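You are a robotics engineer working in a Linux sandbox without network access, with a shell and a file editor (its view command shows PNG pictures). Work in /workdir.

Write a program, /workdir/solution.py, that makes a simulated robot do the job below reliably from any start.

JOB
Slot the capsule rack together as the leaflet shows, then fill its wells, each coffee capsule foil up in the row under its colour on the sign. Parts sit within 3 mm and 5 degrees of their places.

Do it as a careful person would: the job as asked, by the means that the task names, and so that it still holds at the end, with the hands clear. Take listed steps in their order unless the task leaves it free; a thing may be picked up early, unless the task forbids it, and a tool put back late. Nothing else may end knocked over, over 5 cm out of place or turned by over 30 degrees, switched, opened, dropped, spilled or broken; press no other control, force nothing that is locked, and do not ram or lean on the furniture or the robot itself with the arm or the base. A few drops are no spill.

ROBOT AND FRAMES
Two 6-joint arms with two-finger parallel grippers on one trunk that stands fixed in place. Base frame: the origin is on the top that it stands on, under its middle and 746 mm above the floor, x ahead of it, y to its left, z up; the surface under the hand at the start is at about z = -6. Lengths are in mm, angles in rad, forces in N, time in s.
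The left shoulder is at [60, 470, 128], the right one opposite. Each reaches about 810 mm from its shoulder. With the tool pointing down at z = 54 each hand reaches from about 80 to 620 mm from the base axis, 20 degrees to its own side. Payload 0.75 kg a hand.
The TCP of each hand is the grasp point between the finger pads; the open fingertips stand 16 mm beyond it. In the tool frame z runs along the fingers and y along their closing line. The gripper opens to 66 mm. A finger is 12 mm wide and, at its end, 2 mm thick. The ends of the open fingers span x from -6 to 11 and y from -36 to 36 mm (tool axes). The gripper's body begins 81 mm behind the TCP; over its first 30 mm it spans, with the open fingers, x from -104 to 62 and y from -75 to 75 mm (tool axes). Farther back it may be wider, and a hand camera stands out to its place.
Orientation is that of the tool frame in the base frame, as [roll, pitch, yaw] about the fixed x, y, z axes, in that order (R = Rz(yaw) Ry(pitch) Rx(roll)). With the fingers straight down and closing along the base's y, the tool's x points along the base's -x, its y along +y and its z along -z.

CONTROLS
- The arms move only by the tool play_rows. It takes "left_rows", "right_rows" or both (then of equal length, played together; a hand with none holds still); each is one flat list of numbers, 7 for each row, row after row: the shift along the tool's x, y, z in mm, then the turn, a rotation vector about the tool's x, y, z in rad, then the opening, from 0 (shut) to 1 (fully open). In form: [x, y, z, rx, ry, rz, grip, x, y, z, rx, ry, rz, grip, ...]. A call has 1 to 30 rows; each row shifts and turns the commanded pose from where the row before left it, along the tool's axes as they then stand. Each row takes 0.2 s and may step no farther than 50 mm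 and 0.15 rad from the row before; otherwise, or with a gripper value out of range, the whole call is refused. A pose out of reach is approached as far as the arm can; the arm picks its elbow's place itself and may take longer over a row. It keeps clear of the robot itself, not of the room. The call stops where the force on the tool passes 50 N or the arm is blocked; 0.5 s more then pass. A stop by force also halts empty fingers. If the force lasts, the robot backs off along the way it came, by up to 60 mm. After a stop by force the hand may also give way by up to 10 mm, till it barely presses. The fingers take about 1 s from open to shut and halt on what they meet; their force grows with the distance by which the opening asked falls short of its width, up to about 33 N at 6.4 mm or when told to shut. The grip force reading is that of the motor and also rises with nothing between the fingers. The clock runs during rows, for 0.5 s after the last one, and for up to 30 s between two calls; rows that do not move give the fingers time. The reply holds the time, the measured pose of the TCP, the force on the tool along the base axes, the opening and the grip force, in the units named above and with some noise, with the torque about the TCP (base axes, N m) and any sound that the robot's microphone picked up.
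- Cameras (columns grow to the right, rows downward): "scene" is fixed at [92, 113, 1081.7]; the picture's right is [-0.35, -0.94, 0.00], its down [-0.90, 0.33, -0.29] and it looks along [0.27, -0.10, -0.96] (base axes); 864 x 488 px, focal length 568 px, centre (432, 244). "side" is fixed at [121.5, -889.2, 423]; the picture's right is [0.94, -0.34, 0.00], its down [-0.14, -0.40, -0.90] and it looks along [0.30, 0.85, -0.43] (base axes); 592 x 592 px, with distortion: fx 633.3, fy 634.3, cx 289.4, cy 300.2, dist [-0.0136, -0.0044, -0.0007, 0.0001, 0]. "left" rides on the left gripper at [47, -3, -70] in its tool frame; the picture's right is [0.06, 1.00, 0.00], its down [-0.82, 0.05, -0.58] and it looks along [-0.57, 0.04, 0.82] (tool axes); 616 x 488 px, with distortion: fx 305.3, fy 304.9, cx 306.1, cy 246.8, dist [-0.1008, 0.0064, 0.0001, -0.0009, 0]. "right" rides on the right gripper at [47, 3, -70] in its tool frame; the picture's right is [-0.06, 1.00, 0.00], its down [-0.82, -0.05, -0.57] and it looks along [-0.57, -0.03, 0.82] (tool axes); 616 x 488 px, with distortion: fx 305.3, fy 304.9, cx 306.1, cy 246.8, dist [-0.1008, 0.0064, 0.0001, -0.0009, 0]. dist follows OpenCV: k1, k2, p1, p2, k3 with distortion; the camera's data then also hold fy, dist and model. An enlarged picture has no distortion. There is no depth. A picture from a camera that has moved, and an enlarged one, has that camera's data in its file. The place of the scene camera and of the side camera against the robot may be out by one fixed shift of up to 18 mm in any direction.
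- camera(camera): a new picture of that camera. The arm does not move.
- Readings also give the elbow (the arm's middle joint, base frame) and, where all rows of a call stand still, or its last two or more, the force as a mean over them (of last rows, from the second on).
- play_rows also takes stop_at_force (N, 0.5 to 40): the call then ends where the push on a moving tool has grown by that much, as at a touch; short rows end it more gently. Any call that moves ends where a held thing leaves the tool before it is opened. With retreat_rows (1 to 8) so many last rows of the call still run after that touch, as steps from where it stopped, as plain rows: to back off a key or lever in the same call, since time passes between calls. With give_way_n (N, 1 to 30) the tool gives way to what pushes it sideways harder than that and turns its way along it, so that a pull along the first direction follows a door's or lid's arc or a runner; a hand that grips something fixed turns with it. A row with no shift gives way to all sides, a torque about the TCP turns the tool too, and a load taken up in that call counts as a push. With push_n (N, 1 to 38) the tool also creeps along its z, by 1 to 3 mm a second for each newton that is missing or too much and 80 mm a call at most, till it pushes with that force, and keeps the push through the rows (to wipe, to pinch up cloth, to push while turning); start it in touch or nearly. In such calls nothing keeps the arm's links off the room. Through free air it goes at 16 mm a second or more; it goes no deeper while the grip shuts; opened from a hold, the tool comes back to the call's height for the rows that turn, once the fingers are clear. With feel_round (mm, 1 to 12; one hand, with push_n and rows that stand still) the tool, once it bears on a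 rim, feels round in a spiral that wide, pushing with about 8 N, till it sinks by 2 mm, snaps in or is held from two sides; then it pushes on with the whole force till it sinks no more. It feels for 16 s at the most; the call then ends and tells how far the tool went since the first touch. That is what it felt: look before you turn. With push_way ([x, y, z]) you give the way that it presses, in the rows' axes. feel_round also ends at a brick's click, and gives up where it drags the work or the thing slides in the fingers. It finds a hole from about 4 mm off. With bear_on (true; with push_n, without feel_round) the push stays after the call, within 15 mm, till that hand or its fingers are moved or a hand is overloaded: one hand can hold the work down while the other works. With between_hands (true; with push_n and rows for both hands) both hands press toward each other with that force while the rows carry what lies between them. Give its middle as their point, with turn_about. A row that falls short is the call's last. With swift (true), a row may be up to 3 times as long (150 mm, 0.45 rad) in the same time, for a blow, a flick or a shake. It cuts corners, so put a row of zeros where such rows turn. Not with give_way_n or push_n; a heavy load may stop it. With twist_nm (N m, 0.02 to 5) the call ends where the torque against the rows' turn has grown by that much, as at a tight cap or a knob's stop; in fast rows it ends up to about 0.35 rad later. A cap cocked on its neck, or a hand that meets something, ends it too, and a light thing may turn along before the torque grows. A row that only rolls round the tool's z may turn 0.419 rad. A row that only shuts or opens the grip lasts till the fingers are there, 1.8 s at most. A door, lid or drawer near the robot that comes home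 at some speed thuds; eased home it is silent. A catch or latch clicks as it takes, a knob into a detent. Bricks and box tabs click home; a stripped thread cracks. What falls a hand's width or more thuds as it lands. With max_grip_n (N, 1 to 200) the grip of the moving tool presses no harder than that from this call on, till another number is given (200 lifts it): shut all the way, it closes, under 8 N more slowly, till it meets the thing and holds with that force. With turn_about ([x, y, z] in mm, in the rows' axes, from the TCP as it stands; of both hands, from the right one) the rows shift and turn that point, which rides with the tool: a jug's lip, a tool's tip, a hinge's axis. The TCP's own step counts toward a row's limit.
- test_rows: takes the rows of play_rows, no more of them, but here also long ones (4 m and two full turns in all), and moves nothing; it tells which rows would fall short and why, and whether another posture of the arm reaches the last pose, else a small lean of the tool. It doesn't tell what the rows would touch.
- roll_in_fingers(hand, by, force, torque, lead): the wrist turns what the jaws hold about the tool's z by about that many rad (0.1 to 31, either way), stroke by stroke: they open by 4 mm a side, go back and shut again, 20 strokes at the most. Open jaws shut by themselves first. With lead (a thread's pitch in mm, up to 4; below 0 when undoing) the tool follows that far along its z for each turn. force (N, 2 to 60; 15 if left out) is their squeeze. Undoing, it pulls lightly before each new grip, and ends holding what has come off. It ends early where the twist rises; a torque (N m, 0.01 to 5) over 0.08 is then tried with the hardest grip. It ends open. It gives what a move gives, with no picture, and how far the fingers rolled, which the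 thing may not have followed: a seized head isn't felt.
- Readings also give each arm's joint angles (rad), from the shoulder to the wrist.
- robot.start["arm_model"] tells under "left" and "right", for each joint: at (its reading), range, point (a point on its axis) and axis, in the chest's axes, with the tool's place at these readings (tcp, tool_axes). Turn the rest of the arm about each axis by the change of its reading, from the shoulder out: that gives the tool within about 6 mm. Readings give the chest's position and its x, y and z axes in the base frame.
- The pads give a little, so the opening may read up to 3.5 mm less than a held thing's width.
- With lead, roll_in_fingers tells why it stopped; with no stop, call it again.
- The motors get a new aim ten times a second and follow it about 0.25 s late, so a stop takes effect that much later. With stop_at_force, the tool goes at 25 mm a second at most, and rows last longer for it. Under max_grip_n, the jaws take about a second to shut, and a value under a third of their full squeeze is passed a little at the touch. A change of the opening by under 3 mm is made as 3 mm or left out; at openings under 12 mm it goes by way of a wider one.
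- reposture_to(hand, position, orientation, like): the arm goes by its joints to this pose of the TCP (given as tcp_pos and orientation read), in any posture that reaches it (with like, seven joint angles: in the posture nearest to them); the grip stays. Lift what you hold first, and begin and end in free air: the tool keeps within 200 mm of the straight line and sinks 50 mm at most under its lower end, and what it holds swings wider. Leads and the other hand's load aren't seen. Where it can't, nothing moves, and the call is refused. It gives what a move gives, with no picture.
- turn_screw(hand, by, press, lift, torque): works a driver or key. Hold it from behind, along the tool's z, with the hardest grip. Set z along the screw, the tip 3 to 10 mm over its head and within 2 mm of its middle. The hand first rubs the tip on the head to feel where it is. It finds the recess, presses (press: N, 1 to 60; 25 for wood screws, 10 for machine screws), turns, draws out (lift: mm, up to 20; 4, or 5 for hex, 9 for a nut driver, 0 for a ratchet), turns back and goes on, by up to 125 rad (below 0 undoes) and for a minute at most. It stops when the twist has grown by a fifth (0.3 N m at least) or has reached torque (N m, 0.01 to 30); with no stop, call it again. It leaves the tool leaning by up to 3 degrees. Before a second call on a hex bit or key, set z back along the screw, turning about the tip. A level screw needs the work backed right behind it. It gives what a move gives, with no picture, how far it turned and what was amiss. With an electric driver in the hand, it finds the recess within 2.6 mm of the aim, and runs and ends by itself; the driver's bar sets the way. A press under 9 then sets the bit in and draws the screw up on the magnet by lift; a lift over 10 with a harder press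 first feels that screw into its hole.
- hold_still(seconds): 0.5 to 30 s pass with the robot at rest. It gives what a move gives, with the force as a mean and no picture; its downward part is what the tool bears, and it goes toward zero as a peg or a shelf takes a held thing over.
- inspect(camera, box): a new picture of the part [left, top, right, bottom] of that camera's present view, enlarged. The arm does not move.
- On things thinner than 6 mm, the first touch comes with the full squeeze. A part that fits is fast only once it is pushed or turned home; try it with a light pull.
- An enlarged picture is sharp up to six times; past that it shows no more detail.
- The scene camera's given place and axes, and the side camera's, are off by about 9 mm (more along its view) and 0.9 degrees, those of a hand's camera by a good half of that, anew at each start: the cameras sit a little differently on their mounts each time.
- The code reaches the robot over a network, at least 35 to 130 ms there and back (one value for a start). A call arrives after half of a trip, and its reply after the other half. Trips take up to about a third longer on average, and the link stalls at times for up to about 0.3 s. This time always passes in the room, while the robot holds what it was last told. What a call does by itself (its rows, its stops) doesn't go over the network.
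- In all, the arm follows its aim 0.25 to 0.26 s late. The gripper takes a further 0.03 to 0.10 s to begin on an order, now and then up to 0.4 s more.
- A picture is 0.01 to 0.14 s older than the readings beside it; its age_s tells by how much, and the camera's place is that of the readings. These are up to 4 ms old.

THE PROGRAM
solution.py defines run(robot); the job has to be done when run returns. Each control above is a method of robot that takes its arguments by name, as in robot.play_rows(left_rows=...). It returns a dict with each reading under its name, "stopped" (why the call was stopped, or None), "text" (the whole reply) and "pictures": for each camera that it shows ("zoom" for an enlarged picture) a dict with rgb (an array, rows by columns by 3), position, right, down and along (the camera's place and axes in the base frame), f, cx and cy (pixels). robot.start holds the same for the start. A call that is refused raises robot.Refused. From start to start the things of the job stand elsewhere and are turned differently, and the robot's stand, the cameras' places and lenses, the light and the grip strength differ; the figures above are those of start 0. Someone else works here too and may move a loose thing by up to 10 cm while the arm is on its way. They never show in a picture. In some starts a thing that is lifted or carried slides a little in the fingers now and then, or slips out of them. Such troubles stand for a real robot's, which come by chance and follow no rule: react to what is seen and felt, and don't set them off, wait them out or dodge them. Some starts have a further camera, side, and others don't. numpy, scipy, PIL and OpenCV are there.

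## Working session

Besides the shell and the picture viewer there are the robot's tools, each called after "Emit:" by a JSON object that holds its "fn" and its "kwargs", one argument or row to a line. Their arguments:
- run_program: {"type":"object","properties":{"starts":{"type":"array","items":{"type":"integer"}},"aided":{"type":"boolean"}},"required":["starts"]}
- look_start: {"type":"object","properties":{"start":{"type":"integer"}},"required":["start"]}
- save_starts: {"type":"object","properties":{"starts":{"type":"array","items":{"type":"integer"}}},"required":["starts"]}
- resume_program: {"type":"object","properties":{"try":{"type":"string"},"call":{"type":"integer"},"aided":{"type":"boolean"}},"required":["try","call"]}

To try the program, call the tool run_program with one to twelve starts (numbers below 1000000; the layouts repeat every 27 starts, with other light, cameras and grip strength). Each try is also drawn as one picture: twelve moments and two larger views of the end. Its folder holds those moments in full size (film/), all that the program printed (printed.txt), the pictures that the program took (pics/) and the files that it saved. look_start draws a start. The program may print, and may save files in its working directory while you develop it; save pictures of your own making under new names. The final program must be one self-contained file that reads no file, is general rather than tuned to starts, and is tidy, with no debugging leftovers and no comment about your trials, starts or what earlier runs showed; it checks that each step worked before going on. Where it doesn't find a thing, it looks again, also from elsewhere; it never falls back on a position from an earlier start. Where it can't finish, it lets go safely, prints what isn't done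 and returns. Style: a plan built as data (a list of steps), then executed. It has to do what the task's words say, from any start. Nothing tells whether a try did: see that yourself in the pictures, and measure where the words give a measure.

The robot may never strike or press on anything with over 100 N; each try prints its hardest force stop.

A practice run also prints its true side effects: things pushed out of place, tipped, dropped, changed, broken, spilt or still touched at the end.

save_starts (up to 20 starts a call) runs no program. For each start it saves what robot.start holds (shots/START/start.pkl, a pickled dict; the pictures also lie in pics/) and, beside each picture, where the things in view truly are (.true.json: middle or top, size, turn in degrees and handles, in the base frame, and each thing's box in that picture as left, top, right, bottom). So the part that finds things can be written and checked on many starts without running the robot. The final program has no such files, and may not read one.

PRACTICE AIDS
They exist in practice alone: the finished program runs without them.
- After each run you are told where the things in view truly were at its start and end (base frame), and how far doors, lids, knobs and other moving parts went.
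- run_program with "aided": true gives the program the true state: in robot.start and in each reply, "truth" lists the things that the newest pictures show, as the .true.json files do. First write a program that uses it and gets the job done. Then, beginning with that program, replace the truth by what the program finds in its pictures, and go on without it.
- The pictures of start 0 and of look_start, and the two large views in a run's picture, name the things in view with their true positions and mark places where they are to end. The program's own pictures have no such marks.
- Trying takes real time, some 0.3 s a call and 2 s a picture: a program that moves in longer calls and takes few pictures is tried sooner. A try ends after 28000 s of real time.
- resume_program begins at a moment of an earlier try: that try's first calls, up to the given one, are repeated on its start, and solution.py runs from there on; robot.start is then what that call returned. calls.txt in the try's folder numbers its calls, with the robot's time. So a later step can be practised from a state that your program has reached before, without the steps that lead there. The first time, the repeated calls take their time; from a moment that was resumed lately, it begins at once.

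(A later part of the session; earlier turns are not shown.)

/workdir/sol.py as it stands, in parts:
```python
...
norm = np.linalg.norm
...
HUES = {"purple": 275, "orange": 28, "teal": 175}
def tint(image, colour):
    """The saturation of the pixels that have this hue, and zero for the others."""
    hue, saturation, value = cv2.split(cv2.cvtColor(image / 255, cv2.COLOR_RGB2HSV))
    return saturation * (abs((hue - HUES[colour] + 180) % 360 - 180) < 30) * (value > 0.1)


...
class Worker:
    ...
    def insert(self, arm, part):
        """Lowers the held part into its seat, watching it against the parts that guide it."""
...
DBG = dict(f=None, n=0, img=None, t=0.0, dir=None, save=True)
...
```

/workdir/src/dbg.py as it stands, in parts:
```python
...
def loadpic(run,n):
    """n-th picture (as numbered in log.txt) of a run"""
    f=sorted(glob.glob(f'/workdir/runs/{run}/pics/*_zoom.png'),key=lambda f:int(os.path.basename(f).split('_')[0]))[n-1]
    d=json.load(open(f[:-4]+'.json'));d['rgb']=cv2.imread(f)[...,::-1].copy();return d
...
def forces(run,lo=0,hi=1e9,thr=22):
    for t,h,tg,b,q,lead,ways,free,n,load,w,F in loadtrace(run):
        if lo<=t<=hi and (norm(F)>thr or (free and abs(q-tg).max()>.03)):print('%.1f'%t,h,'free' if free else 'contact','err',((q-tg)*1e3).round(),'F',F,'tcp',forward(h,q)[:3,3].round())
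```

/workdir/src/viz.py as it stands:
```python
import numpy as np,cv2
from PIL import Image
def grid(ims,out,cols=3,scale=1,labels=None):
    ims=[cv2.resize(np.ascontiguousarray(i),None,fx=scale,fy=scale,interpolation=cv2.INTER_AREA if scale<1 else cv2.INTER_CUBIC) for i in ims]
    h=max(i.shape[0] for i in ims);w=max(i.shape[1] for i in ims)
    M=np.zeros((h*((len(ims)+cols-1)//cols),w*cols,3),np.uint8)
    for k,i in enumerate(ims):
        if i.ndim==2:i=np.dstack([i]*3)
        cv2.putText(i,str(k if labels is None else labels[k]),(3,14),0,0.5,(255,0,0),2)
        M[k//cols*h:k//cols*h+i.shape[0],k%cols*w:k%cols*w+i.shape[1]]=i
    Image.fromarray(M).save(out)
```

```bash
cd /workdir && grep CAL runs/015_start11/log.txt | tail -2; ./lg 015_start11 140 178 all | cut -c1-100 | tail -75
```

```text
 129.2 CAL left [-24.5   0.3  -5.2  64.3   9.8 -21.5] [-4.4  5.3 -2.4  8.4 -1.9 -1. ] [-0.  -2.8 -1.6  3.7  2.   0. ]
 129.2 CAL right [ 29.3  -0.3  -5.7 -97.5  12.  -55.7] [-5.8 -8.2 -7.9 -4.8 -9.7 -7. ] [-1.1  3.  -2.7 -5.6  1.7  0. ]
 141.6 #42 left side 1 0.65/287 [-0.5 0.6 -0.2 -8.4 4.9 -5.9] 1
 141.6 in hand [0. -0.1 -0.3 8.9 1.6 2.2] 11.5
 141.6 INSERT left side 1
 156.0 #43 left side 1 0.56/287 [0. -0. 0.1 -0.4 -3.3 3.1] 0
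 156.0 in hand [-0.1 -0.1 -0.1 8.2 -1.6 5.1] 11.5
 156.0 #44 scene foot 0.76/253 [0.1 -0.1 -0. 0.6 -0.1 -0.6] 0
 156.0 #44 scene side 1 0.81/114 [-1. -0.2 0.6 2.2 -5.1 0.6] 3
 156.0 #45 left foot 0.82/149 [-0.2 0.1 -0.1 2.4 0.4 -0.5] 1
 156.0 #45 left side 1 0.55/288 [0. 0. -0. -0.4 1. 0.2] 0
 156.0 #46 right foot 0.80/328 [-0.3 -0.5 -0.1 -2.5 0.7 0.4] 1
 156.0 #46 right side 1 0.84/216 [0.3 0.5 0. -2.8 1.1 1.7] 2
 156.0 off [-0.1 0.8 32.8 5.1 -10.2 3.3]
 158.6 #47 scene foot 0.74/254 [-0. 0. 0. -0. -0.1 0.1] 0
 158.6 #47 scene side 1 0.81/116 [0.1 0.2 0.2 1.4 -2.5 -0.5] 1
 158.6 #48 left foot 0.80/151 [-0.1 0.1 -0. 1. 1. -0.1] 0
 158.6 MOVED side 1 0
 158.6 #48 left side 1 0.61/200 [0.1 0.6 2.4 -16.4 -12.6 -4.8] 1
 158.6 #49 right foot 0.79/277 [-0. -0.1 0. 0.7 0.3 -0.3] 0
 158.6 MOVED left hand 33
 158.6 #49 right side 1 0.91/237 [-0.1 -0.2 -2.6 0.3 13.5 4.2] 7
 158.6 off [0. -0.3 16.3 -16. 0.1 1.2]
 168.7 steer 11 [1.2 -0.2 -1.8 13.8 -3. -3.8]
 169.5 dip [-1.4 -0.1 10.6 -13. 3.4 3.7]
 170.3 down [2.5 2.4 9.9 4.2 -13.1 2.8]
 170.3 #50 left side 1 0.60/201 [0.2 -0.1 0.5 1.2 9.9 3.1] 0
 170.3 in hand [-1.3 0.2 2.8 20.1 -7.6 8.8] 11.7
 170.3 #51 scene foot 0.76/253 [0.1 0.1 -0. 0.1 -0.1 -0.4] 0
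 170.3 #51 scene side 1 0.78/114 [-0. -0.4 -0. 15.9 1.9 2.4] 6
 170.3 MOVED left hand 17
 170.3 #52 left foot 0.79/129 [0.4 -1.1 -2.8 -5.8 5.3 2.8] 4
 170.3 #52 left side 1 0.63/220 [0. 0.1 0.1 -0.4 0.7 1.2] 0
 170.3 #53 right foot 0.86/277 [-0.1 -0.1 -0. 1.5 1.1 0.6] 1
 170.3 MOVED left hand 26
 170.3 #53 right side 1 0.90/216 [-0.9 -0.1 -2.1 -8.5 7.7 1.3] 4
 170.3 off [1.6 3.3 10.4 10.1 -0.7 6.7]
 170.3 AGAIN
 172.2 #54 left side 1 0.59/219 [-0. -0.1 0.1 -2.5 -0.9 1.5] 0
 172.2 in hand [-1.3 0.3 2.8 10.7 -6.4 11.1] 11.5
 173.1 #55 scene foot 0.78/253 [-0. -0. -0. -0.2 -0.7 -0.3] 0
 173.1 #55 scene side 1 0.82/116 [0.2 -0.8 -0.1 13.2 0.7 -1.2] 5
 173.1 MOVED left hand 2
 173.1 #56 left foot 0.80/147 [0.9 -1.7 -2.1 -6.1 -1.4 0.5] 4
 173.1 #56 left side 1 0.64/225 [-0.1 0.1 0. -1.5 -0.8 1.1] 0
 173.1 #57 right foot 0.75/279 [-0.1 -0. 0.1 0.9 0.5 -0.4] 0
 173.1 MOVED left hand 11
 173.1 #57 right side 1 0.91/233 [-0.8 -0.4 -3.2 -9.4 5.5 -4.4] 7
 173.1 off [1.4 0.4 18.1 6. -5.2 -0.4]
 175.3 steer 2 [-0.5 -0. -0.8 0.4 -2.9 0.5]
 176.1 dip [0.4 0.1 9.8 -0.2 4. -0.5]
 177.6 down [1.2 -0.1 -0.4 2. -3.5 -1.8]
 177.6 #58 left side 1 0.60/223 [-0. 0. 0.4 0.7 1.6 0.8] 0
 177.6 in hand [-1.2 0.3 2.9 5.7 -3. 10.5] 11.7
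 177.6 #59 scene foot 0.81/255 [-0.1 -0. -0. 0.1 -0. -0.] 0
 177.6 #59 scene side 1 0.82/81 [-0.5 -0.4 0. 7. 0.9 -2.] 3
 177.6 MOVED left hand 3
 177.6 #60 left foot 0.80/121 [0.7 -1.6 -2. -2.3 -2.5 -4.2] 3
 177.6 #60 left side 1 0.61/241 [0.1 0.1 0.1 -1. -0.8 0.] 0
 177.6 #61 right foot 0.86/230 [-0.1 -0. 0. 0.8 1. -0.5] 0
 177.6 #61 right side 1 0.91/146 [-1.2 -0.8 -1.5 1.8 2.2 1.9] 24
 177.6 off [0.8 0.4 1.2 12. -4. 4.6]
 177.6 grip 22 -> 21.6 0.1 None
```

```bash
cd /workdir && ./sh 015_start11 45 48 015_start6:103 015_start6:104
```

```text
(no output)
```

View /tmp/a.png

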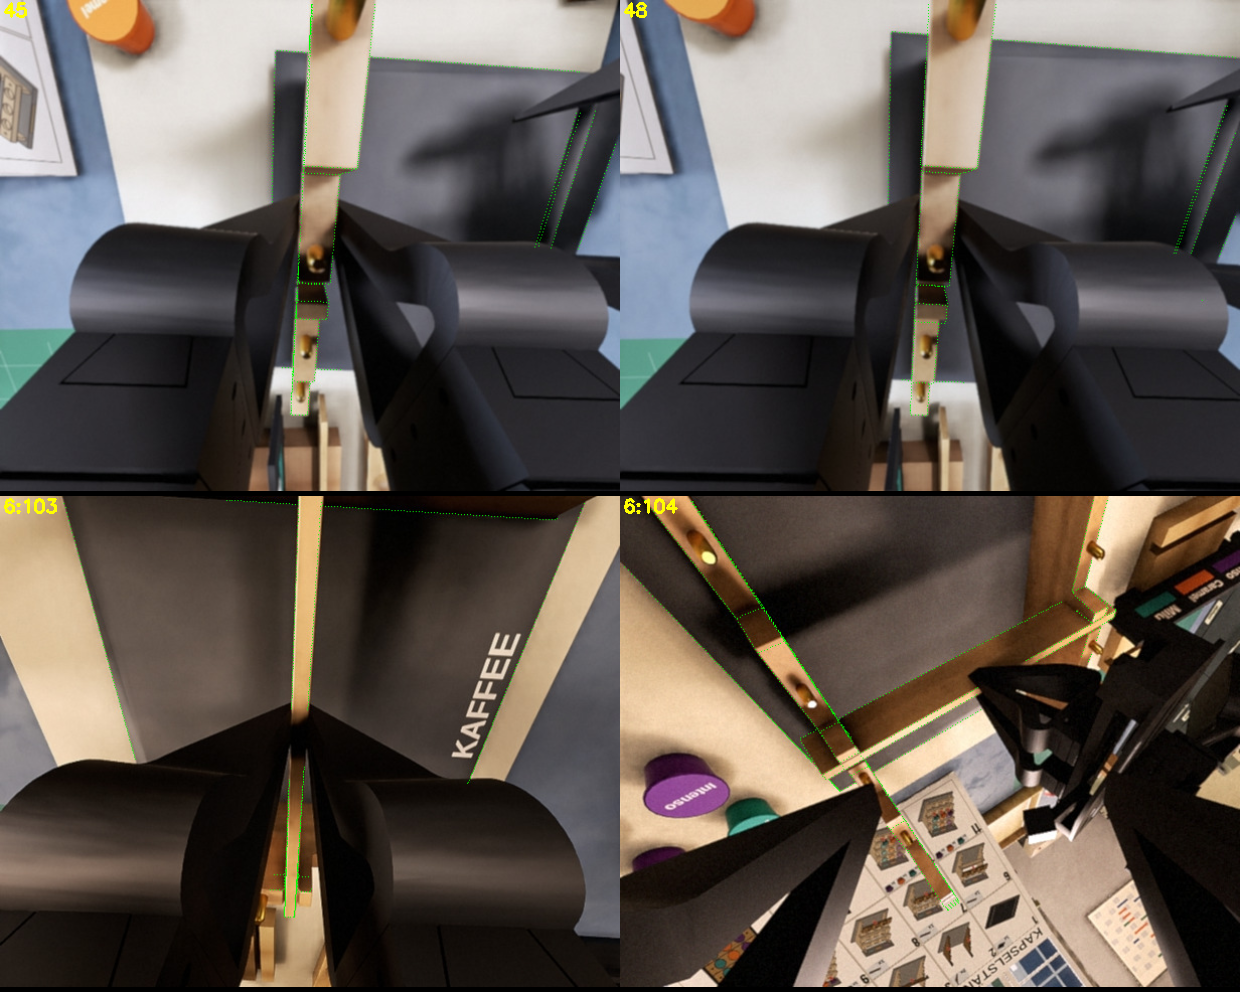

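```bash
cd /workdir && ./lg 015_start4 160 225 | cut -c1-100; ./lg 015_start19 280 330 | cut -c1-100
```

```text
 167.1 in hand [0.5 0.1 0.4 -7.8 6.8 4.1] 11.7
 167.1 off [2. -0.5 32.6 -6.2 -11.4 0.1]
 169.6 off [-0.6 0.4 15.9 -2.4 5.6 -1.4]
 179.7 steer 11 [0.1 -0.7 -1.2 -6. -3.3 -3.3]
 180.6 dip [-0.8 1.6 10. 9. 5. 4.8]
 182.2 down [0. -1.6 5. -4.6 -10.8 -5.9]
 182.2 in hand [1.1 -0.2 0.6 -30.6 -20.3 5.2] 11.7
 182.2 off [0.9 -0.2 4.6 15.1 -37.4 1.6]
 182.2 AGAIN
 184.2 in hand [1.2 -0.1 0.4 -16.8 -26.7 10.7] 11.7
 185.3 off [-0.6 0.4 16.6 0.7 -1.8 3.8]
 195.4 steer 11 [-0.4 0.4 -0.5 -7.9 0.7 1.8]
 196.2 dip [1.2 -0. 9.1 9.1 -2. 1.5]
 197.8 down [0. -2.3 5.4 -5.8 -7.5 -2.7]
 197.8 in hand [1.5 -0.3 0.7 -39.3 -57.4 5.8] 11.7
 197.8 off [1.3 -0.4 4.9 18.6 -38.4 -0.1]
 197.8 AGAIN
 199.8 in hand [1.7 -0.2 0.4 -32.9 -57.9 6.3] 11.7
 200.8 off [-0.3 0. 17. -0.5 -2.2 -3.1]
 208.4 steer 9 [0.3 -0.2 -0.7 -4.8 -0. -2.7]
 209.3 dip [0.3 -0.1 9.1 4.9 -2.1 7.2]
 210.9 down [0.9 -1.6 4.9 -6.7 -9.9 -2.4]
 210.9 in hand [1.9 -0.3 0.6 -39.5 -83.5 4.5] 11.8
 210.9 off [1.1 -0.5 4.5 0.1 -36.7 -0.5]
 210.9 AGAIN
 212.8 in hand [2. -0.3 0.6 -33.9 -82.3 5.7] 11.7
 213.8 off [0.5 0.1 17.3 -0.6 -3.4 -4.2]
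 215.8 steer 2 [-0.4 -0. 1.1 -6.2 -1.4 -1.]
 216.7 dip [0.2 0.3 8.5 8. 3.5 1.6]
 218.3 down [1. 0. -0.3 -1.4 -2.2 1.4]
 218.3 in hand [1.8 -0.2 0.6 -30. -77.9 5.5] 11.7
 218.3 off [0.8 -0.4 0.2 -4.3 2.8 -1.4]
 218.3 grip 22 -> 21.7 0.1 None
 224.3 off [0.9 -0.4 0.3 -0.5 1.6 -0.5]
 224.3 ===== 4_0 right side cpu 12 calls 179
 224.3 PICK left side 2 [18.3 0. -8.8 -813.1 0. 3034.5] at [520.9 379.9 91.2]
 288.0 in hand [-0.9 -0.1 2.1 -1.5 8.7 3.9] 4.8
 288.0 off [1.6 0.2 52.8 -2.9 -11.8 -0.9]
 290.4 off [-0.2 0.6 40.8 4.4 2.7 -7.2]
 294.7 steer 5 [0.1 -0.2 0.1 -7.7 -0.8 0.5]
 295.6 dip [-0.3 0.8 30.6 7.2 3.5 -2.3]
 298.7 down [-1.4 0.7 9.4 5.4 7.9 -2.1]
 298.7 in hand [-0.6 -0.2 2.3 -5.3 48.2 4.6] 4.8
 298.7 off [1. 0.2 8.2 1.1 -81.5 -0.7]
 298.7 AGAIN
 301.5 in hand [-1.4 -0.2 2.6 -8.3 101.4 3.2] 4.8
 302.5 off [0.5 1.4 41. 4.2 -6.4 -3.6]
 304.5 steer 2 [-0.1 -0.4 0.7 2. 4.1 -0.1]
 305.3 dip [-0.4 1.8 33.1 2.6 -1. -5.1]
 309.2 down [-1.8 1. 14.5 0.7 13.6 -8.8]
 309.2 in hand [-1.3 -0.2 2.4 2. 84.3 2.3] 4.8
 309.2 MOVED side 1 34
 309.2 off [-2.2 1.1 16.6 5.1 82.9 -17.]
 309.2 AGAIN
 311.7 in hand [-0.6 -0.1 2.1 1.2 37.4 1.4] 4.8
 312.7 MOVED side 1 30
 312.7 off [-0.7 1.1 39.8 3. 2.7 -4.5]
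 314.0 steer 1 [-0. -0.2 1. 9.3 4.4 4.3]
 314.9 dip [0.4 0.7 27.8 -15.1 -8.7 -5.3]
 319.8 down [-1.5 0.2 1.1 1.8 10.7 -2.8]
 319.8 in hand [-0.8 -0.2 2.3 2.2 54.1 1.9] 4.8
 319.8 off [-0.3 0.2 0.5 -0.2 -5.4 0.3]
 319.8 grip 16 -> 15.9 0.2 None
 325.6 off [0.1 0. -0.1 -0. -1.4 -0.1]
 325.6 ===== 7_0 top shelf cpu 19 calls 278
 325.6 PICK left shelf 3 [30. -8.2 17. 273.9 273.9 -1553.4] at [306.3 329. 9.3]
```

```bash
cd /workdir
./lg 015_start16 742 840 | cut -c1-130 | grep -v present; python - <<'E'
import sys;sys.path.insert(0,'src')
from dbg import *
for r in (16,11,4,13,19,6):
    print(r);forces('015_start%d'%r)
E
```

```text
 742.4 MOVED foot 35
 742.4 MOVED purple c 4 18
 742.4 MOVED foot 25
 742.4 UNSEAT c 1 of the top shelf False [2.5 1.5 -2. -113.1 123.6 1763.1]
 742.4 ===== 12_0 c 1 of the top shelf cpu 43 calls 564
 742.4 PICK left purple c 3 [-2.4 0.6 20.5 0. -0. 2879.8] at [289. 123.3 101.7]
 753.7 steer 0 [-0.4 0.8 -0.3 0.6 -3.8 -3.6]
 755.7 steer 1 [-0.4 -0.8 -0.4 -0.7 -6.6 1.7]
 755.7 grip 0 -> 42.0 6.6 None
 761.2 in hand [0.3 0. 0.4 2.9 38. -4.2] 42.0
 761.2 INSERT left purple c 3
 762.9 in hand [0. -0.2 1.2 -10.2 17.7 -3.1] 42.0
 762.9 off [2.5 -3.3 91.7 7.4 -21.4 -9.3]
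 767.5 MOVED purple c 3 2
 767.5 off [-2.2 0.4 22.5 -37.7 0.6 17.5]
 778.3 steer 11 [0.8 -0.7 1.7 -15.8 14.6 -51.7]
 779.2 dip [-0.9 0.2 15.3 12. -4.2 52.2]
 780.0 down [-0.8 -0. 14.7 -3.3 10.9 9.8]
 780.0 MOVED purple c 3 4
 780.0 in hand [0.3 0. 16. 3. 29.2 -16.7] 37.7
 780.0 off [-0.2 0.8 23.9 23.9 35.6 -17.2]
 780.0 AGAIN
 781.6 in hand [0.3 0. 16. 2.4 21.1 -6.1] 37.7
 782.6 off [-0.5 1.3 23.7 -19.9 20. 2.6]
 792.9 steer 11 [1.6 -0.2 9.9 -7.2 12. -12.7]
 793.7 dip [-1.6 -0.2 23.5 -5.3 23. 13.1]
 794.6 down [-1.5 0.4 23.3 -9.3 19.9 7.8]
 794.6 in hand [0.8 -0.1 15.9 -2.5 7.2 14.5] 37.7
 794.6 off [-1.4 1.2 23.1 10.8 5.5 20.8]
 794.6 AGAIN
 796.1 in hand [0.8 -0.1 15.9 -3.9 8.1 21.6] 37.7
 797.1 MOVED shelf 2 4
 797.1 off [-2.8 2.1 22.5 -22.6 -50.3 12.4]
 807.5 steer 11 [1.8 -1.3 9.7 -13.6 22.6 -48.]
 807.5 STOP time: 808.5
 807.5 TROUBLE the left arm was stopped: stopped (left hand): the force on the tool passed its limit at 52 N (the readings are fro
 807.5 ===== 12_1r c 1 of the top shelf cpu 46 calls 640
 813.5 TEXT ['stops so far: 1, the hardest at 52 N']
 813.5 TROUBLE the left arm did not get where it was sent
 813.5 ===== 12_2r c 1 of the top shelf cpu 46 calls 643
 822.3 TEXT ['stops so far: 1, the hardest at 52 N']
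 822.3 TROUBLE the left arm did not get where it was sent
 822.3 ===== 12_3r c 1 of the top shelf cpu 46 calls 647
 822.3 MOVED shelf 2 23
 822.3 ===== 12_3 c 1 of the top shelf cpu 47 calls 662
 822.3 TROUBLE no way was found to bring the purple c 3 to its place
 822.3 ===== 12_4r c 1 of the top shelf cpu 49 calls 662
 822.3 ===== 12_4 c 1 of the top shelf cpu 49 calls 677
 822.3 TROUBLE no way was found to bring the purple c 3 to its place
16
637.8 right free err [ -2.  -8.  31.  -1. -16. -12.] F [-9.2, -15.8, -4.5] tcp [345. 166. 200.]
640.1 right free err [-3.  6. -8. -4.  8.  4.] F [11.7, 19.0, 2.0] tcp [346. 167. 165.]
786.3 left free err [ -0. -13. -17.  -2.  14.  -1.] F [-0.1, -3.3, 27.5] tcp [289. 165. 157.]
787.1 left free err [  1. -25.  -2.  -5.  -2.  -1.] F [-6.3, 5.1, 21.4] tcp [288. 165. 157.]
787.9 left free err [ -3. -25.  -2.   0.  -1.   1.] F [-6.8, 4.6, 24.0] tcp [288. 165. 157.]
788.7 left free err [ -0. -23.  -6.  -4.   3.   1.] F [-8.4, 4.3, 24.7] tcp [288. 165. 157.]
789.5 left free err [ -0. -23.  -6.  -3.   2.   2.] F [-8.8, 5.3, 26.2] tcp [289. 165. 157.]
790.4 left free err [  1. -16. -13.  -0.   7.  -0.] F [-0.7, -1.2, 36.9] tcp [290. 165. 157.]
791.3 left free err [ -1. -26.   0.  -4.  -7.   2.] F [-7.8, 5.7, 27.3] tcp [289. 165. 157.]
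792.1 left free err [ -0. -22.  -5.  -3.   1.  -0.] F [-8.9, 5.4, 29.0] tcp [289. 165. 157.]
792.9 left free err [ -0. -21.  -7.  -2.   2.  -2.] F [-8.5, 6.3, 29.0] tcp [289. 165. 157.]
793.7 left contact err [ -0. -43.  -3.   1.   2.  -0.] F [-10.6, 9.8, 39.8] tcp [289. 165. 157.]
794.6 left contact err [ -3. -17.  -4.   2.  -0. -11.] F [-4.2, 2.7, 35.8] tcp [289. 165. 157.]
796.1 left free err [ -0.  -1. -11.   3.  10.   1.] F [-2.2, -0.2, 39.1] tcp [289. 165. 157.]
797.1 left free err [  1.  -9. -12.  -2.   5. -18.] F [1.0, -3.1, 48.8] tcp [290. 165. 157.]
798.4 left free err [ -2. -18.  -8.  -3.   2.  14.] F [-0.2, -6.3, 37.7] tcp [291. 166. 157.]
799.3 left free err [  0. -17. -10.  -1.  -0.  -4.] F [1.8, -3.9, 49.0] tcp [293. 166. 158.]
800.1 left free err [ -0. -26.   1.  -9.  -7.  -0.] F [-7.9, 4.2, 34.9] tcp [290. 166. 158.]
801.0 left free err [ -6. -25.  -1.  -0.  -3.  -2.] F [-8.3, 4.4, 37.0] tcp [290. 166. 158.]
801.8 left free err [ -3. -25.  -1.  -7.  -2.   2.] F [-10.3, 5.4, 36.6] tcp [289. 166. 158.]
802.6 left free err [ -0. -24.  -3. -10.   1.  -2.] F [-11.0, 9.2, 39.1] tcp [290. 166. 158.]
803.4 left free err [ -6. -25.  -0.  -0.  -5.   1.] F [-10.9, 6.1, 38.6] tcp [290. 166. 158.]
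804.2 left free err [ -6. -23.  -3.  -0.   0.  -3.] F [-11.7, 7.0, 39.8] tcp [290. 166. 158.]
805.0 left free err [ -3. -25.  -1.  -4.  -3.   3.] F [-12.1, 5.6, 40.3] tcp [290. 166. 158.]
805.9 left free err [  2. -23.  -3. -12.   1.   1.] F [-11.2, 8.3, 42.9] tcp [290. 166. 158.]
806.7 left free err [ -2. -26.   0.  -5.  -3.  -1.] F [-12.7, 7.2, 43.3] tcp [290. 167. 158.]
807.5 left free err [  0. -22.  -4.  -7.   2.   1.] F [-11.8, 6.4, 42.4] tcp [291. 167. 158.]
813.5 left free err [12. 58. 24. 16. -2. -2.] F [-3.6, 5.1, -3.5] tcp [297. 171. 198.]
822.3 left free err [11. 80. 25. 18. -6.  1.] F [2.9, 2.3, 5.2] tcp [193. 647. 326.]
11
754.2 right free err [ 1.  5. -8. -2.  8.  2.] F [12.5, 17.7, 4.6] tcp [341.  -8. 175.]
760.0 right free err [  0. -16.  37.   1. -22.  -2.] F [-9.9, -15.2, -7.5] tcp [341.  -8. 198.]
1013.6 left free err [  1. -18.  -0.  -5.  -7.   1.] F [3.3, -6.0, 24.0] tcp [340.   6. 167.]
1015.8 left free err [ -0. -13.  -9.  -2.   1.   1.] F [3.3, -5.3, 28.2] tcp [340.   6. 167.]
1016.6 left free err [  0. -16.  -4.  -4.  -4.  -1.] F [-4.4, 3.8, 22.3] tcp [340.   6. 167.]
1017.4 left free err [  0. -14.  -8.  -4.   0.  -1.] F [1.4, -3.6, 26.8] tcp [340.   6. 167.]
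1018.1 left free err [ -0. -13.  -8.  -2.  -1.   1.] F [4.5, -7.3, 31.3] tcp [341.   6. 167.]
1018.9 left free err [ -0. -14.  -8.  -2.  -0.  -2.] F [-5.3, 6.1, 21.0] tcp [340.   6. 167.]
1019.6 left free err [ -0. -14.  -7.  -1.  -2.   0.] F [3.8, -7.2, 32.8] tcp [341.   6. 167.]
1020.4 left free err [ -0. -14.  -8.   0.  -0.  -0.] F [-2.9, 4.3, 26.5] tcp [340.   6. 167.]
1021.3 left free err [  0. -13.  -9.  -2.   0.  -1.] F [-1.6, 0.4, 28.1] tcp [341.   6. 167.]
1022.1 left contact err [ -0. -31.  -0.   1.  -0.  -0.] F [-5.3, 8.7, 26.5] tcp [341.   6. 167.]
1025.2 left free err [  0. -11.  -6.  -2.  -2.   4.] F [-6.8, 10.2, 18.8] tcp [341.   6. 168.]
1026.4 left free err [ -1. -13. -10.   0.   0.  -2.] F [2.9, -5.9, 31.6] tcp [341.   6. 167.]
1027.1 left free err [  0. -17.  -3.  -4.  -7.   1.] F [4.7, -8.6, 39.1] tcp [341.   6. 167.]
1027.9 left free err [  0. -13.  -9.  -3.  -0.  -2.] F [3.0, -7.1, 39.6] tcp [341.   6. 167.]
1028.7 left free err [ -1. -13. -10.   2.  -0.  -2.] F [5.0, -8.7, 43.4] tcp [341.   6. 167.]
1029.4 left free err [  0. -13. -10.   0.  -0.   1.] F [2.9, -6.0, 41.2] tcp [341.   6. 167.]
1030.2 left free err [ -0. -12. -11.   0.   0.  -4.] F [6.8, -11.7, 47.4] tcp [341.   6. 167.]
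1030.9 left free err [ -0. -15.  -5.   1.  -5.   2.] F [2.6, -7.2, 42.3] tcp [341.   6. 167.]
1031.7 left free err [  0. -18.   0.   0. -10.   3.] F [1.3, -4.7, 40.9] tcp [341.   6. 167.]
1032.5 left free err [  0. -18.  -1.  -1.  -6.  -1.] F [-3.6, 3.8, 32.7] tcp [340.   6. 167.]
1033.2 left free err [ -0. -16.  -5.  -0.  -3.  -4.] F [5.8, -10.6, 46.7] tcp [341.   6. 167.]
1034.0 left free err [ -0. -18.  -1.   2.  -7.  -2.] F [2.8, -4.9, 43.1] tcp [341.   6. 167.]
1034.8 left free err [ -1. -17.  -3.   1.  -2.  -6.] F [-2.8, 4.3, 34.9] tcp [340.   7. 167.]
1035.5 left contact err [ -0. -33.   2.   2.  -2.  -2.] F [-5.9, 7.1, 34.3] tcp [340.   7. 167.]
1036.3 left contact err [  0. -11.  -6.  -1.   3.  -3.] F [-9.0, 9.8, 26.9] tcp [340.   7. 167.]
1037.8 left free err [ 0. -9.  3. -1. -1.  1.] F [6.7, -13.4, 29.0] tcp [340.   7. 168.]
1038.8 left free err [ -0. -10.  -2.   2.   2.  -2.] F [-6.7, 11.1, 26.1] tcp [341.   7. 167.]
1040.0 left free err [-6. -9. -0.  2. 11.  7.] F [-12.6, 17.1, 27.7] tcp [342.   7. 167.]
1040.8 left free err [ -3. -10.   2.  -3.   8.   1.] F [-13.2, 16.9, 27.0] tcp [343.   6. 167.]
1041.6 left free err [-1. -9.  1. -9.  8.  3.] F [-13.4, 16.1, 27.7] tcp [343.   6. 167.]
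1042.3 left free err [-3. -8. -1. -3.  8.  2.] F [-10.3, 12.5, 29.8] tcp [343.   6. 167.]
1043.1 left free err [-3. -6. -4. -3. 10.  1.] F [-14.8, 16.8, 27.8] tcp [343.   6. 167.]
1043.9 left free err [ -3. -10.   4.  -3.   3.   3.] F [-13.8, 16.0, 27.9] tcp [343.   6. 166.]
1044.7 left free err [-2. -8.  1. -6.  6.  1.] F [-14.3, 15.6, 30.0] tcp [343.   6. 166.]
1045.4 left free err [-5. -8.  1.  0.  6. -0.] F [-7.3, 5.3, 36.0] tcp [343.   6. 166.]
1046.2 left free err [-2. -7. -1. -4.  7.  3.] F [-9.9, 9.1, 35.3] tcp [343.   6. 166.]
1047.0 left free err [-1. -5. -6. -4.  8. -0.] F [-15.2, 17.3, 29.9] tcp [344.   5. 167.]
1047.7 left free err [-1. -9.  2. -2.  0.  2.] F [-11.5, 11.7, 35.3] tcp [345.   5. 167.]
1048.6 left free err [-1. -9.  1. -0. -1.  4.] F [-2.4, -3.9, 44.9] tcp [345.   5. 167.]
1049.4 left contact err [  0. -21.  -0.   0.  -0.  -4.] F [-8.4, 8.3, 41.6] tcp [345.   5. 167.]
1054.4 left free err [ 0. 61. 34.  3. -6. -3.] F [-9.5, 8.4, 9.5] tcp [345.   5. 167.]
1058.1 left free err [ 1. 42. 17.  5.  8. -7.] F [-2.7, 0.3, 4.2] tcp [344.  10. 168.]
1061.7 left free err [  0.   4.  88.   8. -35.  -4.] F [3.6, -10.1, 14.0] tcp [340.  20. 167.]
1065.8 left free err [ 6. 73. -4. 16. 12.  3.] F [0.3, -2.1, 3.2] tcp [340.  31. 156.]
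1069.6 left free err [  6.  18.  91.  18. -31.   6.] F [1.3, -1.0, 0.8] tcp [339.  45. 149.]
4
1165.1 right free err [ 2. -6. -9. -9. -0.  3.] F [1.3, 8.9, 22.5] tcp [390.   1. 133.]
1167.6 right contact err [  6.  -7.  -5. -19.  -3.   3.] F [-0.3, 7.8, 25.7] tcp [390.   2. 133.]
1169.8 right free err [  6.  -8.   0. -19.  -9.   2.] F [1.2, 9.7, 22.3] tcp [390.   1. 133.]
1172.5 right free err [  0. -15.  -1.  -7.   1.  -3.] F [-3.0, -2.5, 22.9] tcp [391.  -3. 133.]
1173.3 right free err [  1. -15.  -1.  -7.  -1.  -1.] F [-6.8, -6.8, 21.3] tcp [391.  -2. 133.]
1174.0 right free err [  1. -13.  -6.  -5.  -1.   0.] F [-0.5, 2.7, 22.9] tcp [391.  -1. 133.]
1174.9 right free err [ -0. -17.   1.  -6.  -7.  -2.] F [-3.1, -5.8, 21.6] tcp [391.  -2. 134.]
1175.7 right free err [ -0. -17.   2.  -7.  -7.   0.] F [-3.0, -5.2, 23.5] tcp [391.  -2. 133.]
1176.5 right free err [ -0. -14.  -3.  -6.  -1.  -2.] F [-2.9, -4.4, 24.1] tcp [391.  -2. 133.]
1177.3 right free err [  0. -11.  -8.  -6.   4.  -2.] F [-4.9, -7.0, 23.3] tcp [391.  -2. 133.]
1178.1 right free err [  0. -15.  -1.  -8.  -4.  -2.] F [-3.3, -3.7, 26.5] tcp [391.  -2. 133.]
1178.8 right free err [ -0. -13.  -5.  -6.   1.  -2.] F [-5.1, -7.8, 24.4] tcp [391.  -2. 133.]
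1179.7 right free err [  0. -15.  -1.  -9.  -4.  -2.] F [-2.8, -4.1, 26.6] tcp [391.  -2. 133.]
1180.5 right contact err [  1. -25.  -8.   0.   4.   1.] F [-6.7, -8.0, 30.3] tcp [392.  -1. 133.]
1181.3 right contact err [ -0.  -7. -13.  -0.   8.   7.] F [2.6, 11.6, 23.5] tcp [391.  -2. 133.]
1182.9 right free err [-1. -3. -8.  4. -1.  4.] F [-3.5, 2.4, 27.3] tcp [391.  -0. 133.]
1183.8 right free err [  6.   0. -17.  -6.  -1.   8.] F [1.0, 11.0, 34.2] tcp [391.   0. 132.]
1185.0 right free err [  1. -17.   1.  -4.  -4.  -4.] F [-6.5, -7.6, 26.9] tcp [391.  -3. 133.]
1185.8 right free err [  0. -17.   1.  -3.  -1.  -5.] F [-6.0, -7.6, 29.3] tcp [391.  -4. 133.]
1186.6 right free err [  0. -16.  -1.  -5.   2.  -7.] F [-5.6, -7.3, 31.4] tcp [391.  -4. 133.]
1187.4 right free err [  0. -16.  -2.  -3.   2.  -7.] F [-2.7, 1.2, 32.8] tcp [391.  -4. 133.]
1188.2 right free err [  0. -17.   2.  -5.  -2.  -4.] F [-7.8, -9.4, 32.1] tcp [391.  -4. 133.]
1189.0 right free err [  0. -16.  -1.  -5.   1.  -2.] F [-5.5, -6.5, 32.4] tcp [391.  -4. 133.]
1189.7 right free err [ -0. -18.   2.  -4.  -3.  -4.] F [-5.9, -5.1, 34.0] tcp [391.  -4. 133.]
1190.5 right free err [  1. -14.  -4.  -4.   3.  -0.] F [-6.2, -7.5, 33.9] tcp [391.  -4. 133.]
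1191.3 right free err [  1. -14.  -4.  -4.   2.   1.] F [-8.9, -10.5, 33.4] tcp [391.  -3. 133.]
1192.1 right free err [  0. -13.  -5.  -3.  -0. -10.] F [-5.0, -6.8, 34.8] tcp [391.  -3. 133.]
1193.1 right free err [  0. -13.  -5.  -5.   1.  -4.] F [-5.3, -10.6, 35.0] tcp [392.  -3. 133.]
1193.9 right free err [ -0. -15.  -1.  -6.  -2.  -6.] F [-6.9, -9.0, 34.9] tcp [392.  -3. 133.]
1194.7 right contact err [  4. -24.  -5.  -7.  -1.   2.] F [-10.9, -11.5, 38.6] tcp [391.  -1. 132.]
1195.6 right contact err [  5.  -3. -17.  -7.   1.  11.] F [2.3, 15.2, 35.9] tcp [391.   0. 133.]
1197.2 right free err [ 0. -5. -4. -1. -1. -0.] F [-5.0, 0.4, 43.1] tcp [392.   1. 132.]
1198.2 right free err [ -0. -14.   2. -10. -12.   3.] F [-3.0, -0.1, 39.7] tcp [392.  -2. 132.]
1199.4 right free err [ -3.  11. -17.  -1.   7.   5.] F [3.4, 11.5, 37.2] tcp [396.  -5. 118.]
1207.8 right free err [-30.  70.  12.  19.   3.  18.] F [11.0, 5.4, 5.2] tcp [375. -19. 119.]
1213.1 right free err [-28.  50.  19.  22.   6.  33.] F [4.9, -5.5, 3.1] tcp [359. -29. 119.]
13
19
6
```

```bash
cd /workdir
grep -A12 "11_0 reading" runs/015_start19/log.txt | cut -c1-120;  grep "sign \[" runs/015_*/log.txt | grep -v PICK; grep -B3 "sign \['\|sign \[None" runs/015_start19/log.txt | cut -c1-100 | head -20
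```

```text
 585.0 ===== 11_0 reading the sign cpu 30 calls 476
 587.6      #220 left sign 0.91/312 [ 0.   0.8  0.1  2.8 -0.8 -1.3] 1
 587.6 sign [None, 'orange', 'teal']
 595.4      #221 right sign 0.86/280 [-0.6  0.3 -0.3  2.2 -1.9 -1.6] 2
 595.4 sign [None, 'orange', 'teal']
 604.3 TROUBLE the sign couldn't be read
 604.3 ===== 11_1r reading the sign cpu 30 calls 483
 604.3    present {'foot': [76], 'purple capsule 1': [92], 'purple capsule 2': [90], 'purple capsule 3': [98], 'purple c
 604.3      #223 scene foot 0.89/242 [-0.5 -0.1  0.  -0.1 -0.6 -0.3] 1
 604.3      #225 scene sign 0.91/202 [ 0.2  0.3 -0.2  0.  -0.7 -0. ] 1
 604.3      #226 scene side 1 0.82/64 [ 0.1 -0.  -0.   0.2  0.  -0.5] 0
 604.3      #227 scene side 2 0.70/52 [-0.1 -0.   0.   1.7 -2.3  0.2] 1
 604.3      #228 scene shelf 1 0.74/214 [ 0.5 -0.1 -0.1  4.6  0.2  0.7] 2
runs/015_start11/log.txt: 627.2 sign ['purple', 'orange', 'teal']
runs/015_start13/log.txt: 632.6 sign ['purple', 'orange', 'teal']
runs/015_start16/log.txt: 574.0 sign ['purple', 'orange', 'teal']
runs/015_start19/log.txt: 587.6 sign [None, 'orange', 'teal']
runs/015_start19/log.txt: 595.4 sign [None, 'orange', 'teal']
runs/015_start19/log.txt: 612.1 sign [None, 'orange', 'teal']
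runs/015_start19/log.txt: 626.2 sign [None, 'orange', 'teal']
runs/015_start19/log.txt: 644.0 sign [None, 'orange', 'teal']
runs/015_start19/log.txt: 657.4 sign [None, 'orange', 'teal']
runs/015_start19/log.txt: 671.0 sign [None, 'orange', 'teal']
runs/015_start19/log.txt: 688.2 sign [None, 'orange', 'teal']
runs/015_start19/log.txt: 702.8 sign [None, 'orange', 'teal']
runs/015_start4/log.txt: 617.5 sign ['purple', 'orange', 'teal']
 585.0    off [-1.3  0.7  0.5  0.4 -0.5  0.6]
 585.0 ===== 11_0 reading the sign cpu 30 calls 476
 587.6      #220 left sign 0.91/312 [ 0.   0.8  0.1  2.8 -0.8 -1.3] 1
 587.6 sign [None, 'orange', 'teal']
 595.4      #221 right sign 0.86/280 [-0.6  0.3 -0.3  2.2 -1.9 -1.6] 2
 595.4 sign [None, 'orange', 'teal']
--
 604.3      #231 scene shelf 4 0.81/226 [ 0.4 -0.2 -0.1 -0.1  0.7 -0.3] 1
 604.3 ===== 11_1 reading the sign cpu 30 calls 495
 612.1      #232 left sign 0.91/351 [ 0.6  0.4 -0.8  0.6  0.3 -3.6] 2
 612.1 sign [None, 'orange', 'teal']
 626.2      #233 right sign 0.80/290 [-0.5  0.2 -0.   1.7 -1.9 -1.2] 1
 626.2 sign [None, 'orange', 'teal']
--
 635.4      #243 scene shelf 4 0.82/226 [ 0.1 -0.  -0.  -0.3 -0.3 -0.3] 0
 635.4 ===== 11_2 reading the sign cpu 31 calls 515
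 644.0      #244 left sign 0.86/375 [ 0.2 -0.4 -0.  -0.1  1.4 -1.7] 1
 644.0 sign [None, 'orange', 'teal']
--
 649.6      #254 scene shelf 4 0.82/223 [-0.   0.  -0.  -0.4  0.   0.2] 0
```

View /workdir/runs/015_start19/film.png

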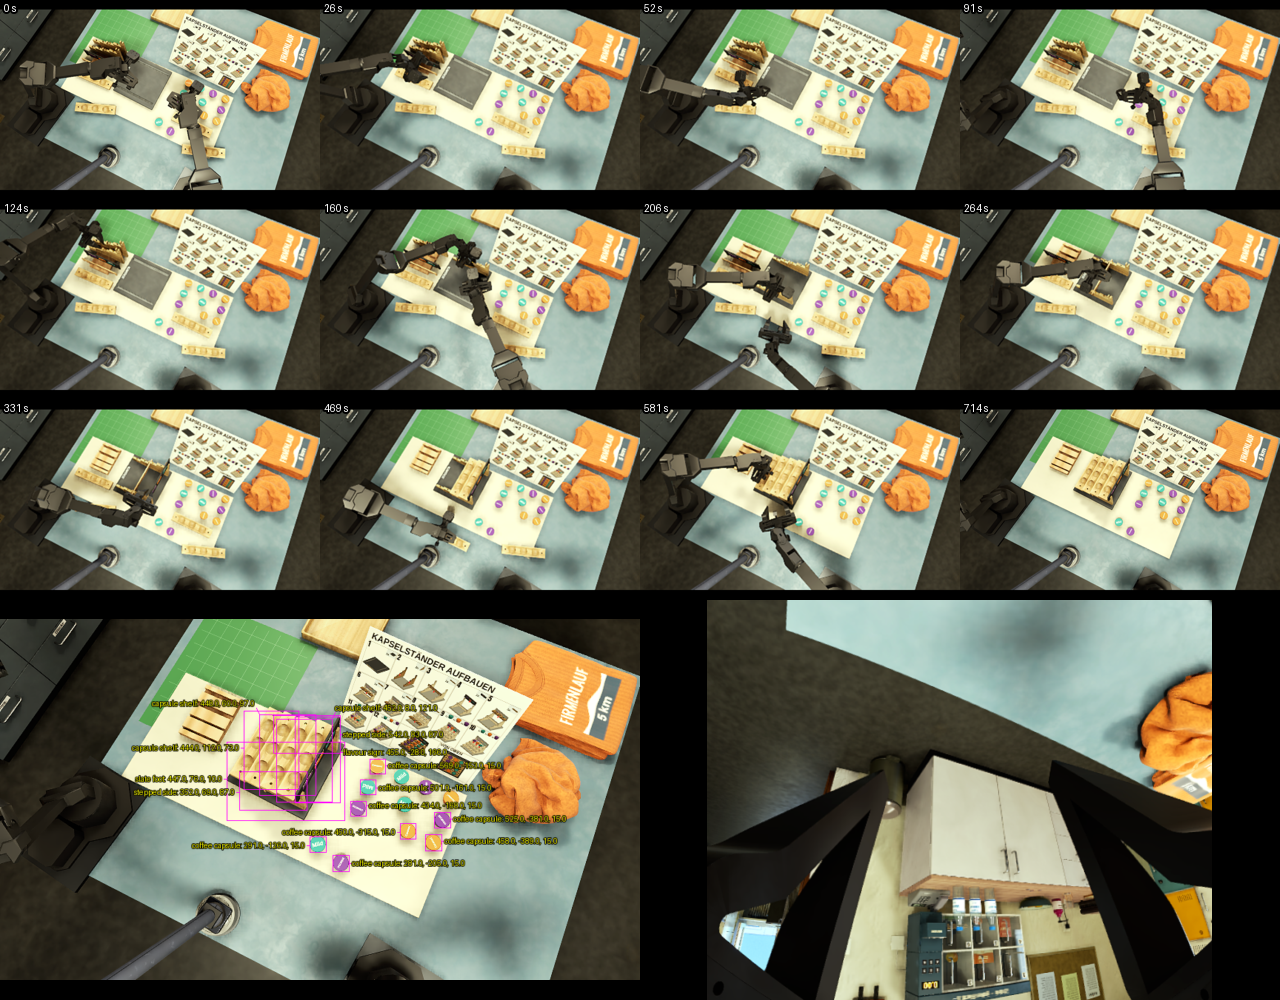

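```bash
cd /workdir && ls shots | tr '\n' ' '; python - <<'E'
import sys;sys.path.insert(0,'src')
from dbg import *
import sol
DBG['save']=False
for r,n in ((19,220),(19,221)):
    d=loadpic('015_start%d'%r,n);h=cv2.cvtColor(d['rgb'].astype(np.float32)/255,cv2.COLOR_RGB2HSV)
    m=(h[...,0]>230)&(h[...,0]<350)&(h[...,1]>.2)&(h[...,2]>.08);print(m.sum(),np.median(h[m],0))
# capsule hues in all saved starts
R={c:[] for c in HUES}
for s in sorted(os.listdir('shots')):
    f=glob.glob(f'shots/{s}/pics/*scene.png')
    if not f: continue
    im=cv2.imread(f[0])[...,::-1].astype(np.float32)/255;T=json.load(open(f[0][:-4]+'.true.json'))
    T=T if isinstance(T,list) else T.get('things',T)
    for t in T:
        if t['name']!='coffee capsule':continue
        l,tp,rr,b=t['box'];cx,cy=int((l+rr)/2),int((tp+b)/2)
        h=np.median(cv2.cvtColor(im[cy-6:cy+7,cx-6:cx+7].copy(),cv2.COLOR_RGB2HSV).reshape(-1,3),0)
        c=min(HUES,key=lambda c:abs((h[0]-HUES[c]+180)%360-180))
        if h[2]>.3 and h[1]>.2:R[c].append(h)
for c in R:print(c,len(R[c]),np.percentile(R[c],[0,2,50,98,100],axis=0).T)
E
```

```text
0 1 10 11 12 13 14 15 16 17 18 19 2 20 21 22 23 24 25 26 27 28 29 3 30 31 32 33 34 35 36 37 38 39 4 5 6 7 8 9 6742 [291.3    0.51   0.61]
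2301 [314.29   0.55   0.27]Traceback (most recent call last):
  File "<stdin>", line 17, in <module>
KeyError: 'box'
```

```bash
cd /workdir && python - <<'E'
import sys;sys.path.insert(0,'src')
from dbg import *
R={c:[] for c in HUES}
for s in sorted(os.listdir('shots')):
    f=glob.glob(f'shots/{s}/pics/*scene.png')
    if not f: continue
    im=cv2.imread(f[0])[...,::-1].astype(np.float32)/255;T=json.load(open(f[0][:-4]+'.true.json'))
    T=T if isinstance(T,list) else T.get('things',T)
    for t in T:
        if t['name']!='coffee capsule':continue
        k=[k for k in t if 'box' in k][0]
        l,tp,rr,b=t[k];cx,cy=int((l+rr)/2),int((tp+b)/2)
        h=np.median(cv2.cvtColor(im[cy-6:cy+7,cx-6:cx+7].copy(),cv2.COLOR_RGB2HSV).reshape(-1,3),0)
        c=min(HUES,key=lambda c:abs((h[0]-HUES[c]+180)%360-180))
        if h[2]>.45 and h[1]>.25:R[c].append(h)
for c in R:print(c,len(R[c]),np.percentile(R[c],[0,2,50,98,100],axis=0).T)
# foil radius
import sol
DBG['save']=False
for run,n,col in (('015_start16',263,'orange'),('015_start16',261,'purple'),('015_start16',264,'teal')):
    d=loadpic(run,n);im=d['rgb'].astype(np.float32);w=tint(im,col)>(.7 if col=='orange' else .4)
    k,lab,st,cen=cv2.connectedComponentsWithStats(cv2.morphologyEx(w.astype(np.uint8),cv2.MORPH_CLOSE,np.ones((9,9))))
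    i=1+np.argmin(norm(cen[1:]-(432,244),axis=1)+1e3*(st[1:,4]<5000));c=cen[i]
    pol=cv2.warpPolar(cv2.GaussianBlur(im,(0,0),.7),(400,16),tuple(c),100,cv2.INTER_LINEAR)
    g=norm(pol[:,4:]-pol[:,:-4],axis=2)
    out=[]
    for row in g[::2]:
        pk=[(j+2)/4 for j in range(225,310) if row[j]>=row[j-3:j+4].max() and row[j]>12];out.append([(p,int(row[int(p*4-2)])) for p in pk])
    print(col,d['f'],out)
E
```

```text
Traceback (most recent call last):
  File "<stdin>", line 11, in <module>
IndexError: list index out of range
```

```bash
cd /workdir && head -c 500 shots/0/pics/*scene.true.json
```

```text
{"time_s": 0.0, "things": [{"name": "slate foot", "centre": [368.0, 34.0, 9.0], "size": [250.0, 250.0, 14.0], "yaw": -95.0, "tilt": 0, "foot_top_z": [2.0, 16.0], "box": [351, 189, 489, 343]}, {"name": "stepped side", "centre": [523.0, 315.0, 90.0], "size": [228.0, 12.0, 160.0], "yaw": -91.0, "tilt": 0, "foot_top_z": [10.0, 170.0], "box": [183, 189, 304, 262]}, {"name": "stepped side", "centre": [477.0, 315.0, 90.0], "size": [228.0, 12.0, 160.0], "yaw": -91.0, "tilt": 0, "foot_top_z": [10.0, 170.
```

```bash
cd /workdir && python - <<'E'
import sys;sys.path.insert(0,'src')
from dbg import *
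R={c:[] for c in HUES}
for s in sorted(os.listdir('shots')):
    f=glob.glob(f'shots/{s}/pics/*scene.png')
    if not f: continue
    im=cv2.imread(f[0])[...,::-1].astype(np.float32)/255;T=json.load(open(f[0][:-4]+'.true.json'))['things']
    for t in T:
        if t['name']!='coffee capsule' or 'box' not in t:continue
        l,tp,rr,b=t['box'];cx,cy=int((l+rr)/2),int((tp+b)/2)
        h=np.median(cv2.cvtColor(im[cy-6:cy+7,cx-6:cx+7].copy(),cv2.COLOR_RGB2HSV).reshape(-1,3),0)
        c=min(HUES,key=lambda c:abs((h[0]-HUES[c]+180)%360-180))
        if h[2]>.45 and h[1]>.25:R[c].append(h)
for c in R:print(c,len(R[c]),np.percentile(R[c],[0,2,50,98,100],axis=0).T)
DBG['save']=False
for run,n,col in (('015_start16',263,'orange'),('015_start16',261,'purple'),('015_start16',264,'teal')):
    d=loadpic(run,n);im=d['rgb'].astype(np.float32);w=tint(im,col)>(.7 if col=='orange' else .4)
    k,lab,st,cen=cv2.connectedComponentsWithStats(cv2.morphologyEx(w.astype(np.uint8),cv2.MORPH_CLOSE,np.ones((9,9))))
    i=1+np.argmin(norm(cen[1:]-(432,244),axis=1)+1e3*(st[1:,4]<5000));c=cen[i]
    pol=cv2.warpPolar(cv2.GaussianBlur(im,(0,0),.7),(400,16),tuple(c),100,cv2.INTER_LINEAR)
    g=norm(pol[:,4:]-pol[:,:-4],axis=2)
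    out=[]
    for row in g[::2]:
        out.append([((j+2)/4,int(row[j])) for j in range(225,310) if row[j]>=row[j-3:j+4].max() and row[j]>12])
    print(col,d['f'],out)
E
```

```text
purple 94 [[272.84 275.25 291.32 309.46 316.1 ]
 [  0.38   0.39   0.53   0.65   0.69]
 [  0.45   0.46   0.64   0.81   0.82]]
orange 117 [[20.7  22.54 30.76 43.63 60.  ]
 [ 0.34  0.54  0.75  0.93  0.94]
 [ 0.48  0.73  0.91  1.    1.  ]]
teal 76 [[141.67 147.56 171.55 187.1  190.18]
 [  0.32   0.32   0.46   0.6    0.65]
 [  0.48   0.49   0.71   0.85   0.88]]
orange 2977.7 [[(64.75, 64), (68.0, 30), (73.75, 37)], [(68.75, 55), (73.0, 61)], [(68.5, 60), (71.5, 64), (74.5, 46)], [(65.75, 60), (70.25, 82), (72.5, 67)], [(62.25, 59), (66.0, 54)], [(58.0, 53), (60.25, 24)], [(58.5, 41), (77.5, 13)], [(58.75, 53), (62.5, 70), (72.5, 64)]]
purple 2977.7 [[(62.25, 51), (65.25, 28)], [(61.0, 66), (64.0, 25), (77.75, 12)], [(60.0, 56), (63.0, 61), (67.0, 27)], [(61.0, 49), (64.75, 34), (73.75, 35)], [(63.0, 47), (65.75, 31), (74.0, 19)], [(62.0, 56), (64.75, 58)], [(61.0, 76), (63.75, 44)], [(62.0, 59), (64.5, 69), (66.75, 99)]]
teal 2980.2 [[(64.75, 72), (67.75, 51), (73.75, 12)], [(64.0, 78), (67.25, 47)], [(62.25, 79), (66.25, 60)], [(62.5, 83), (65.25, 42), (66.75, 34), (68.5, 14), (75.25, 21)], [(64.25, 88), (67.25, 36), (68.25, 38)], [(65.5, 79), (68.25, 47)], [(64.5, 85), (67.5, 53), (74.75, 14), (76.5, 13)], [(64.75, 71), (66.75, 60), (68.75, 78)]]
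```

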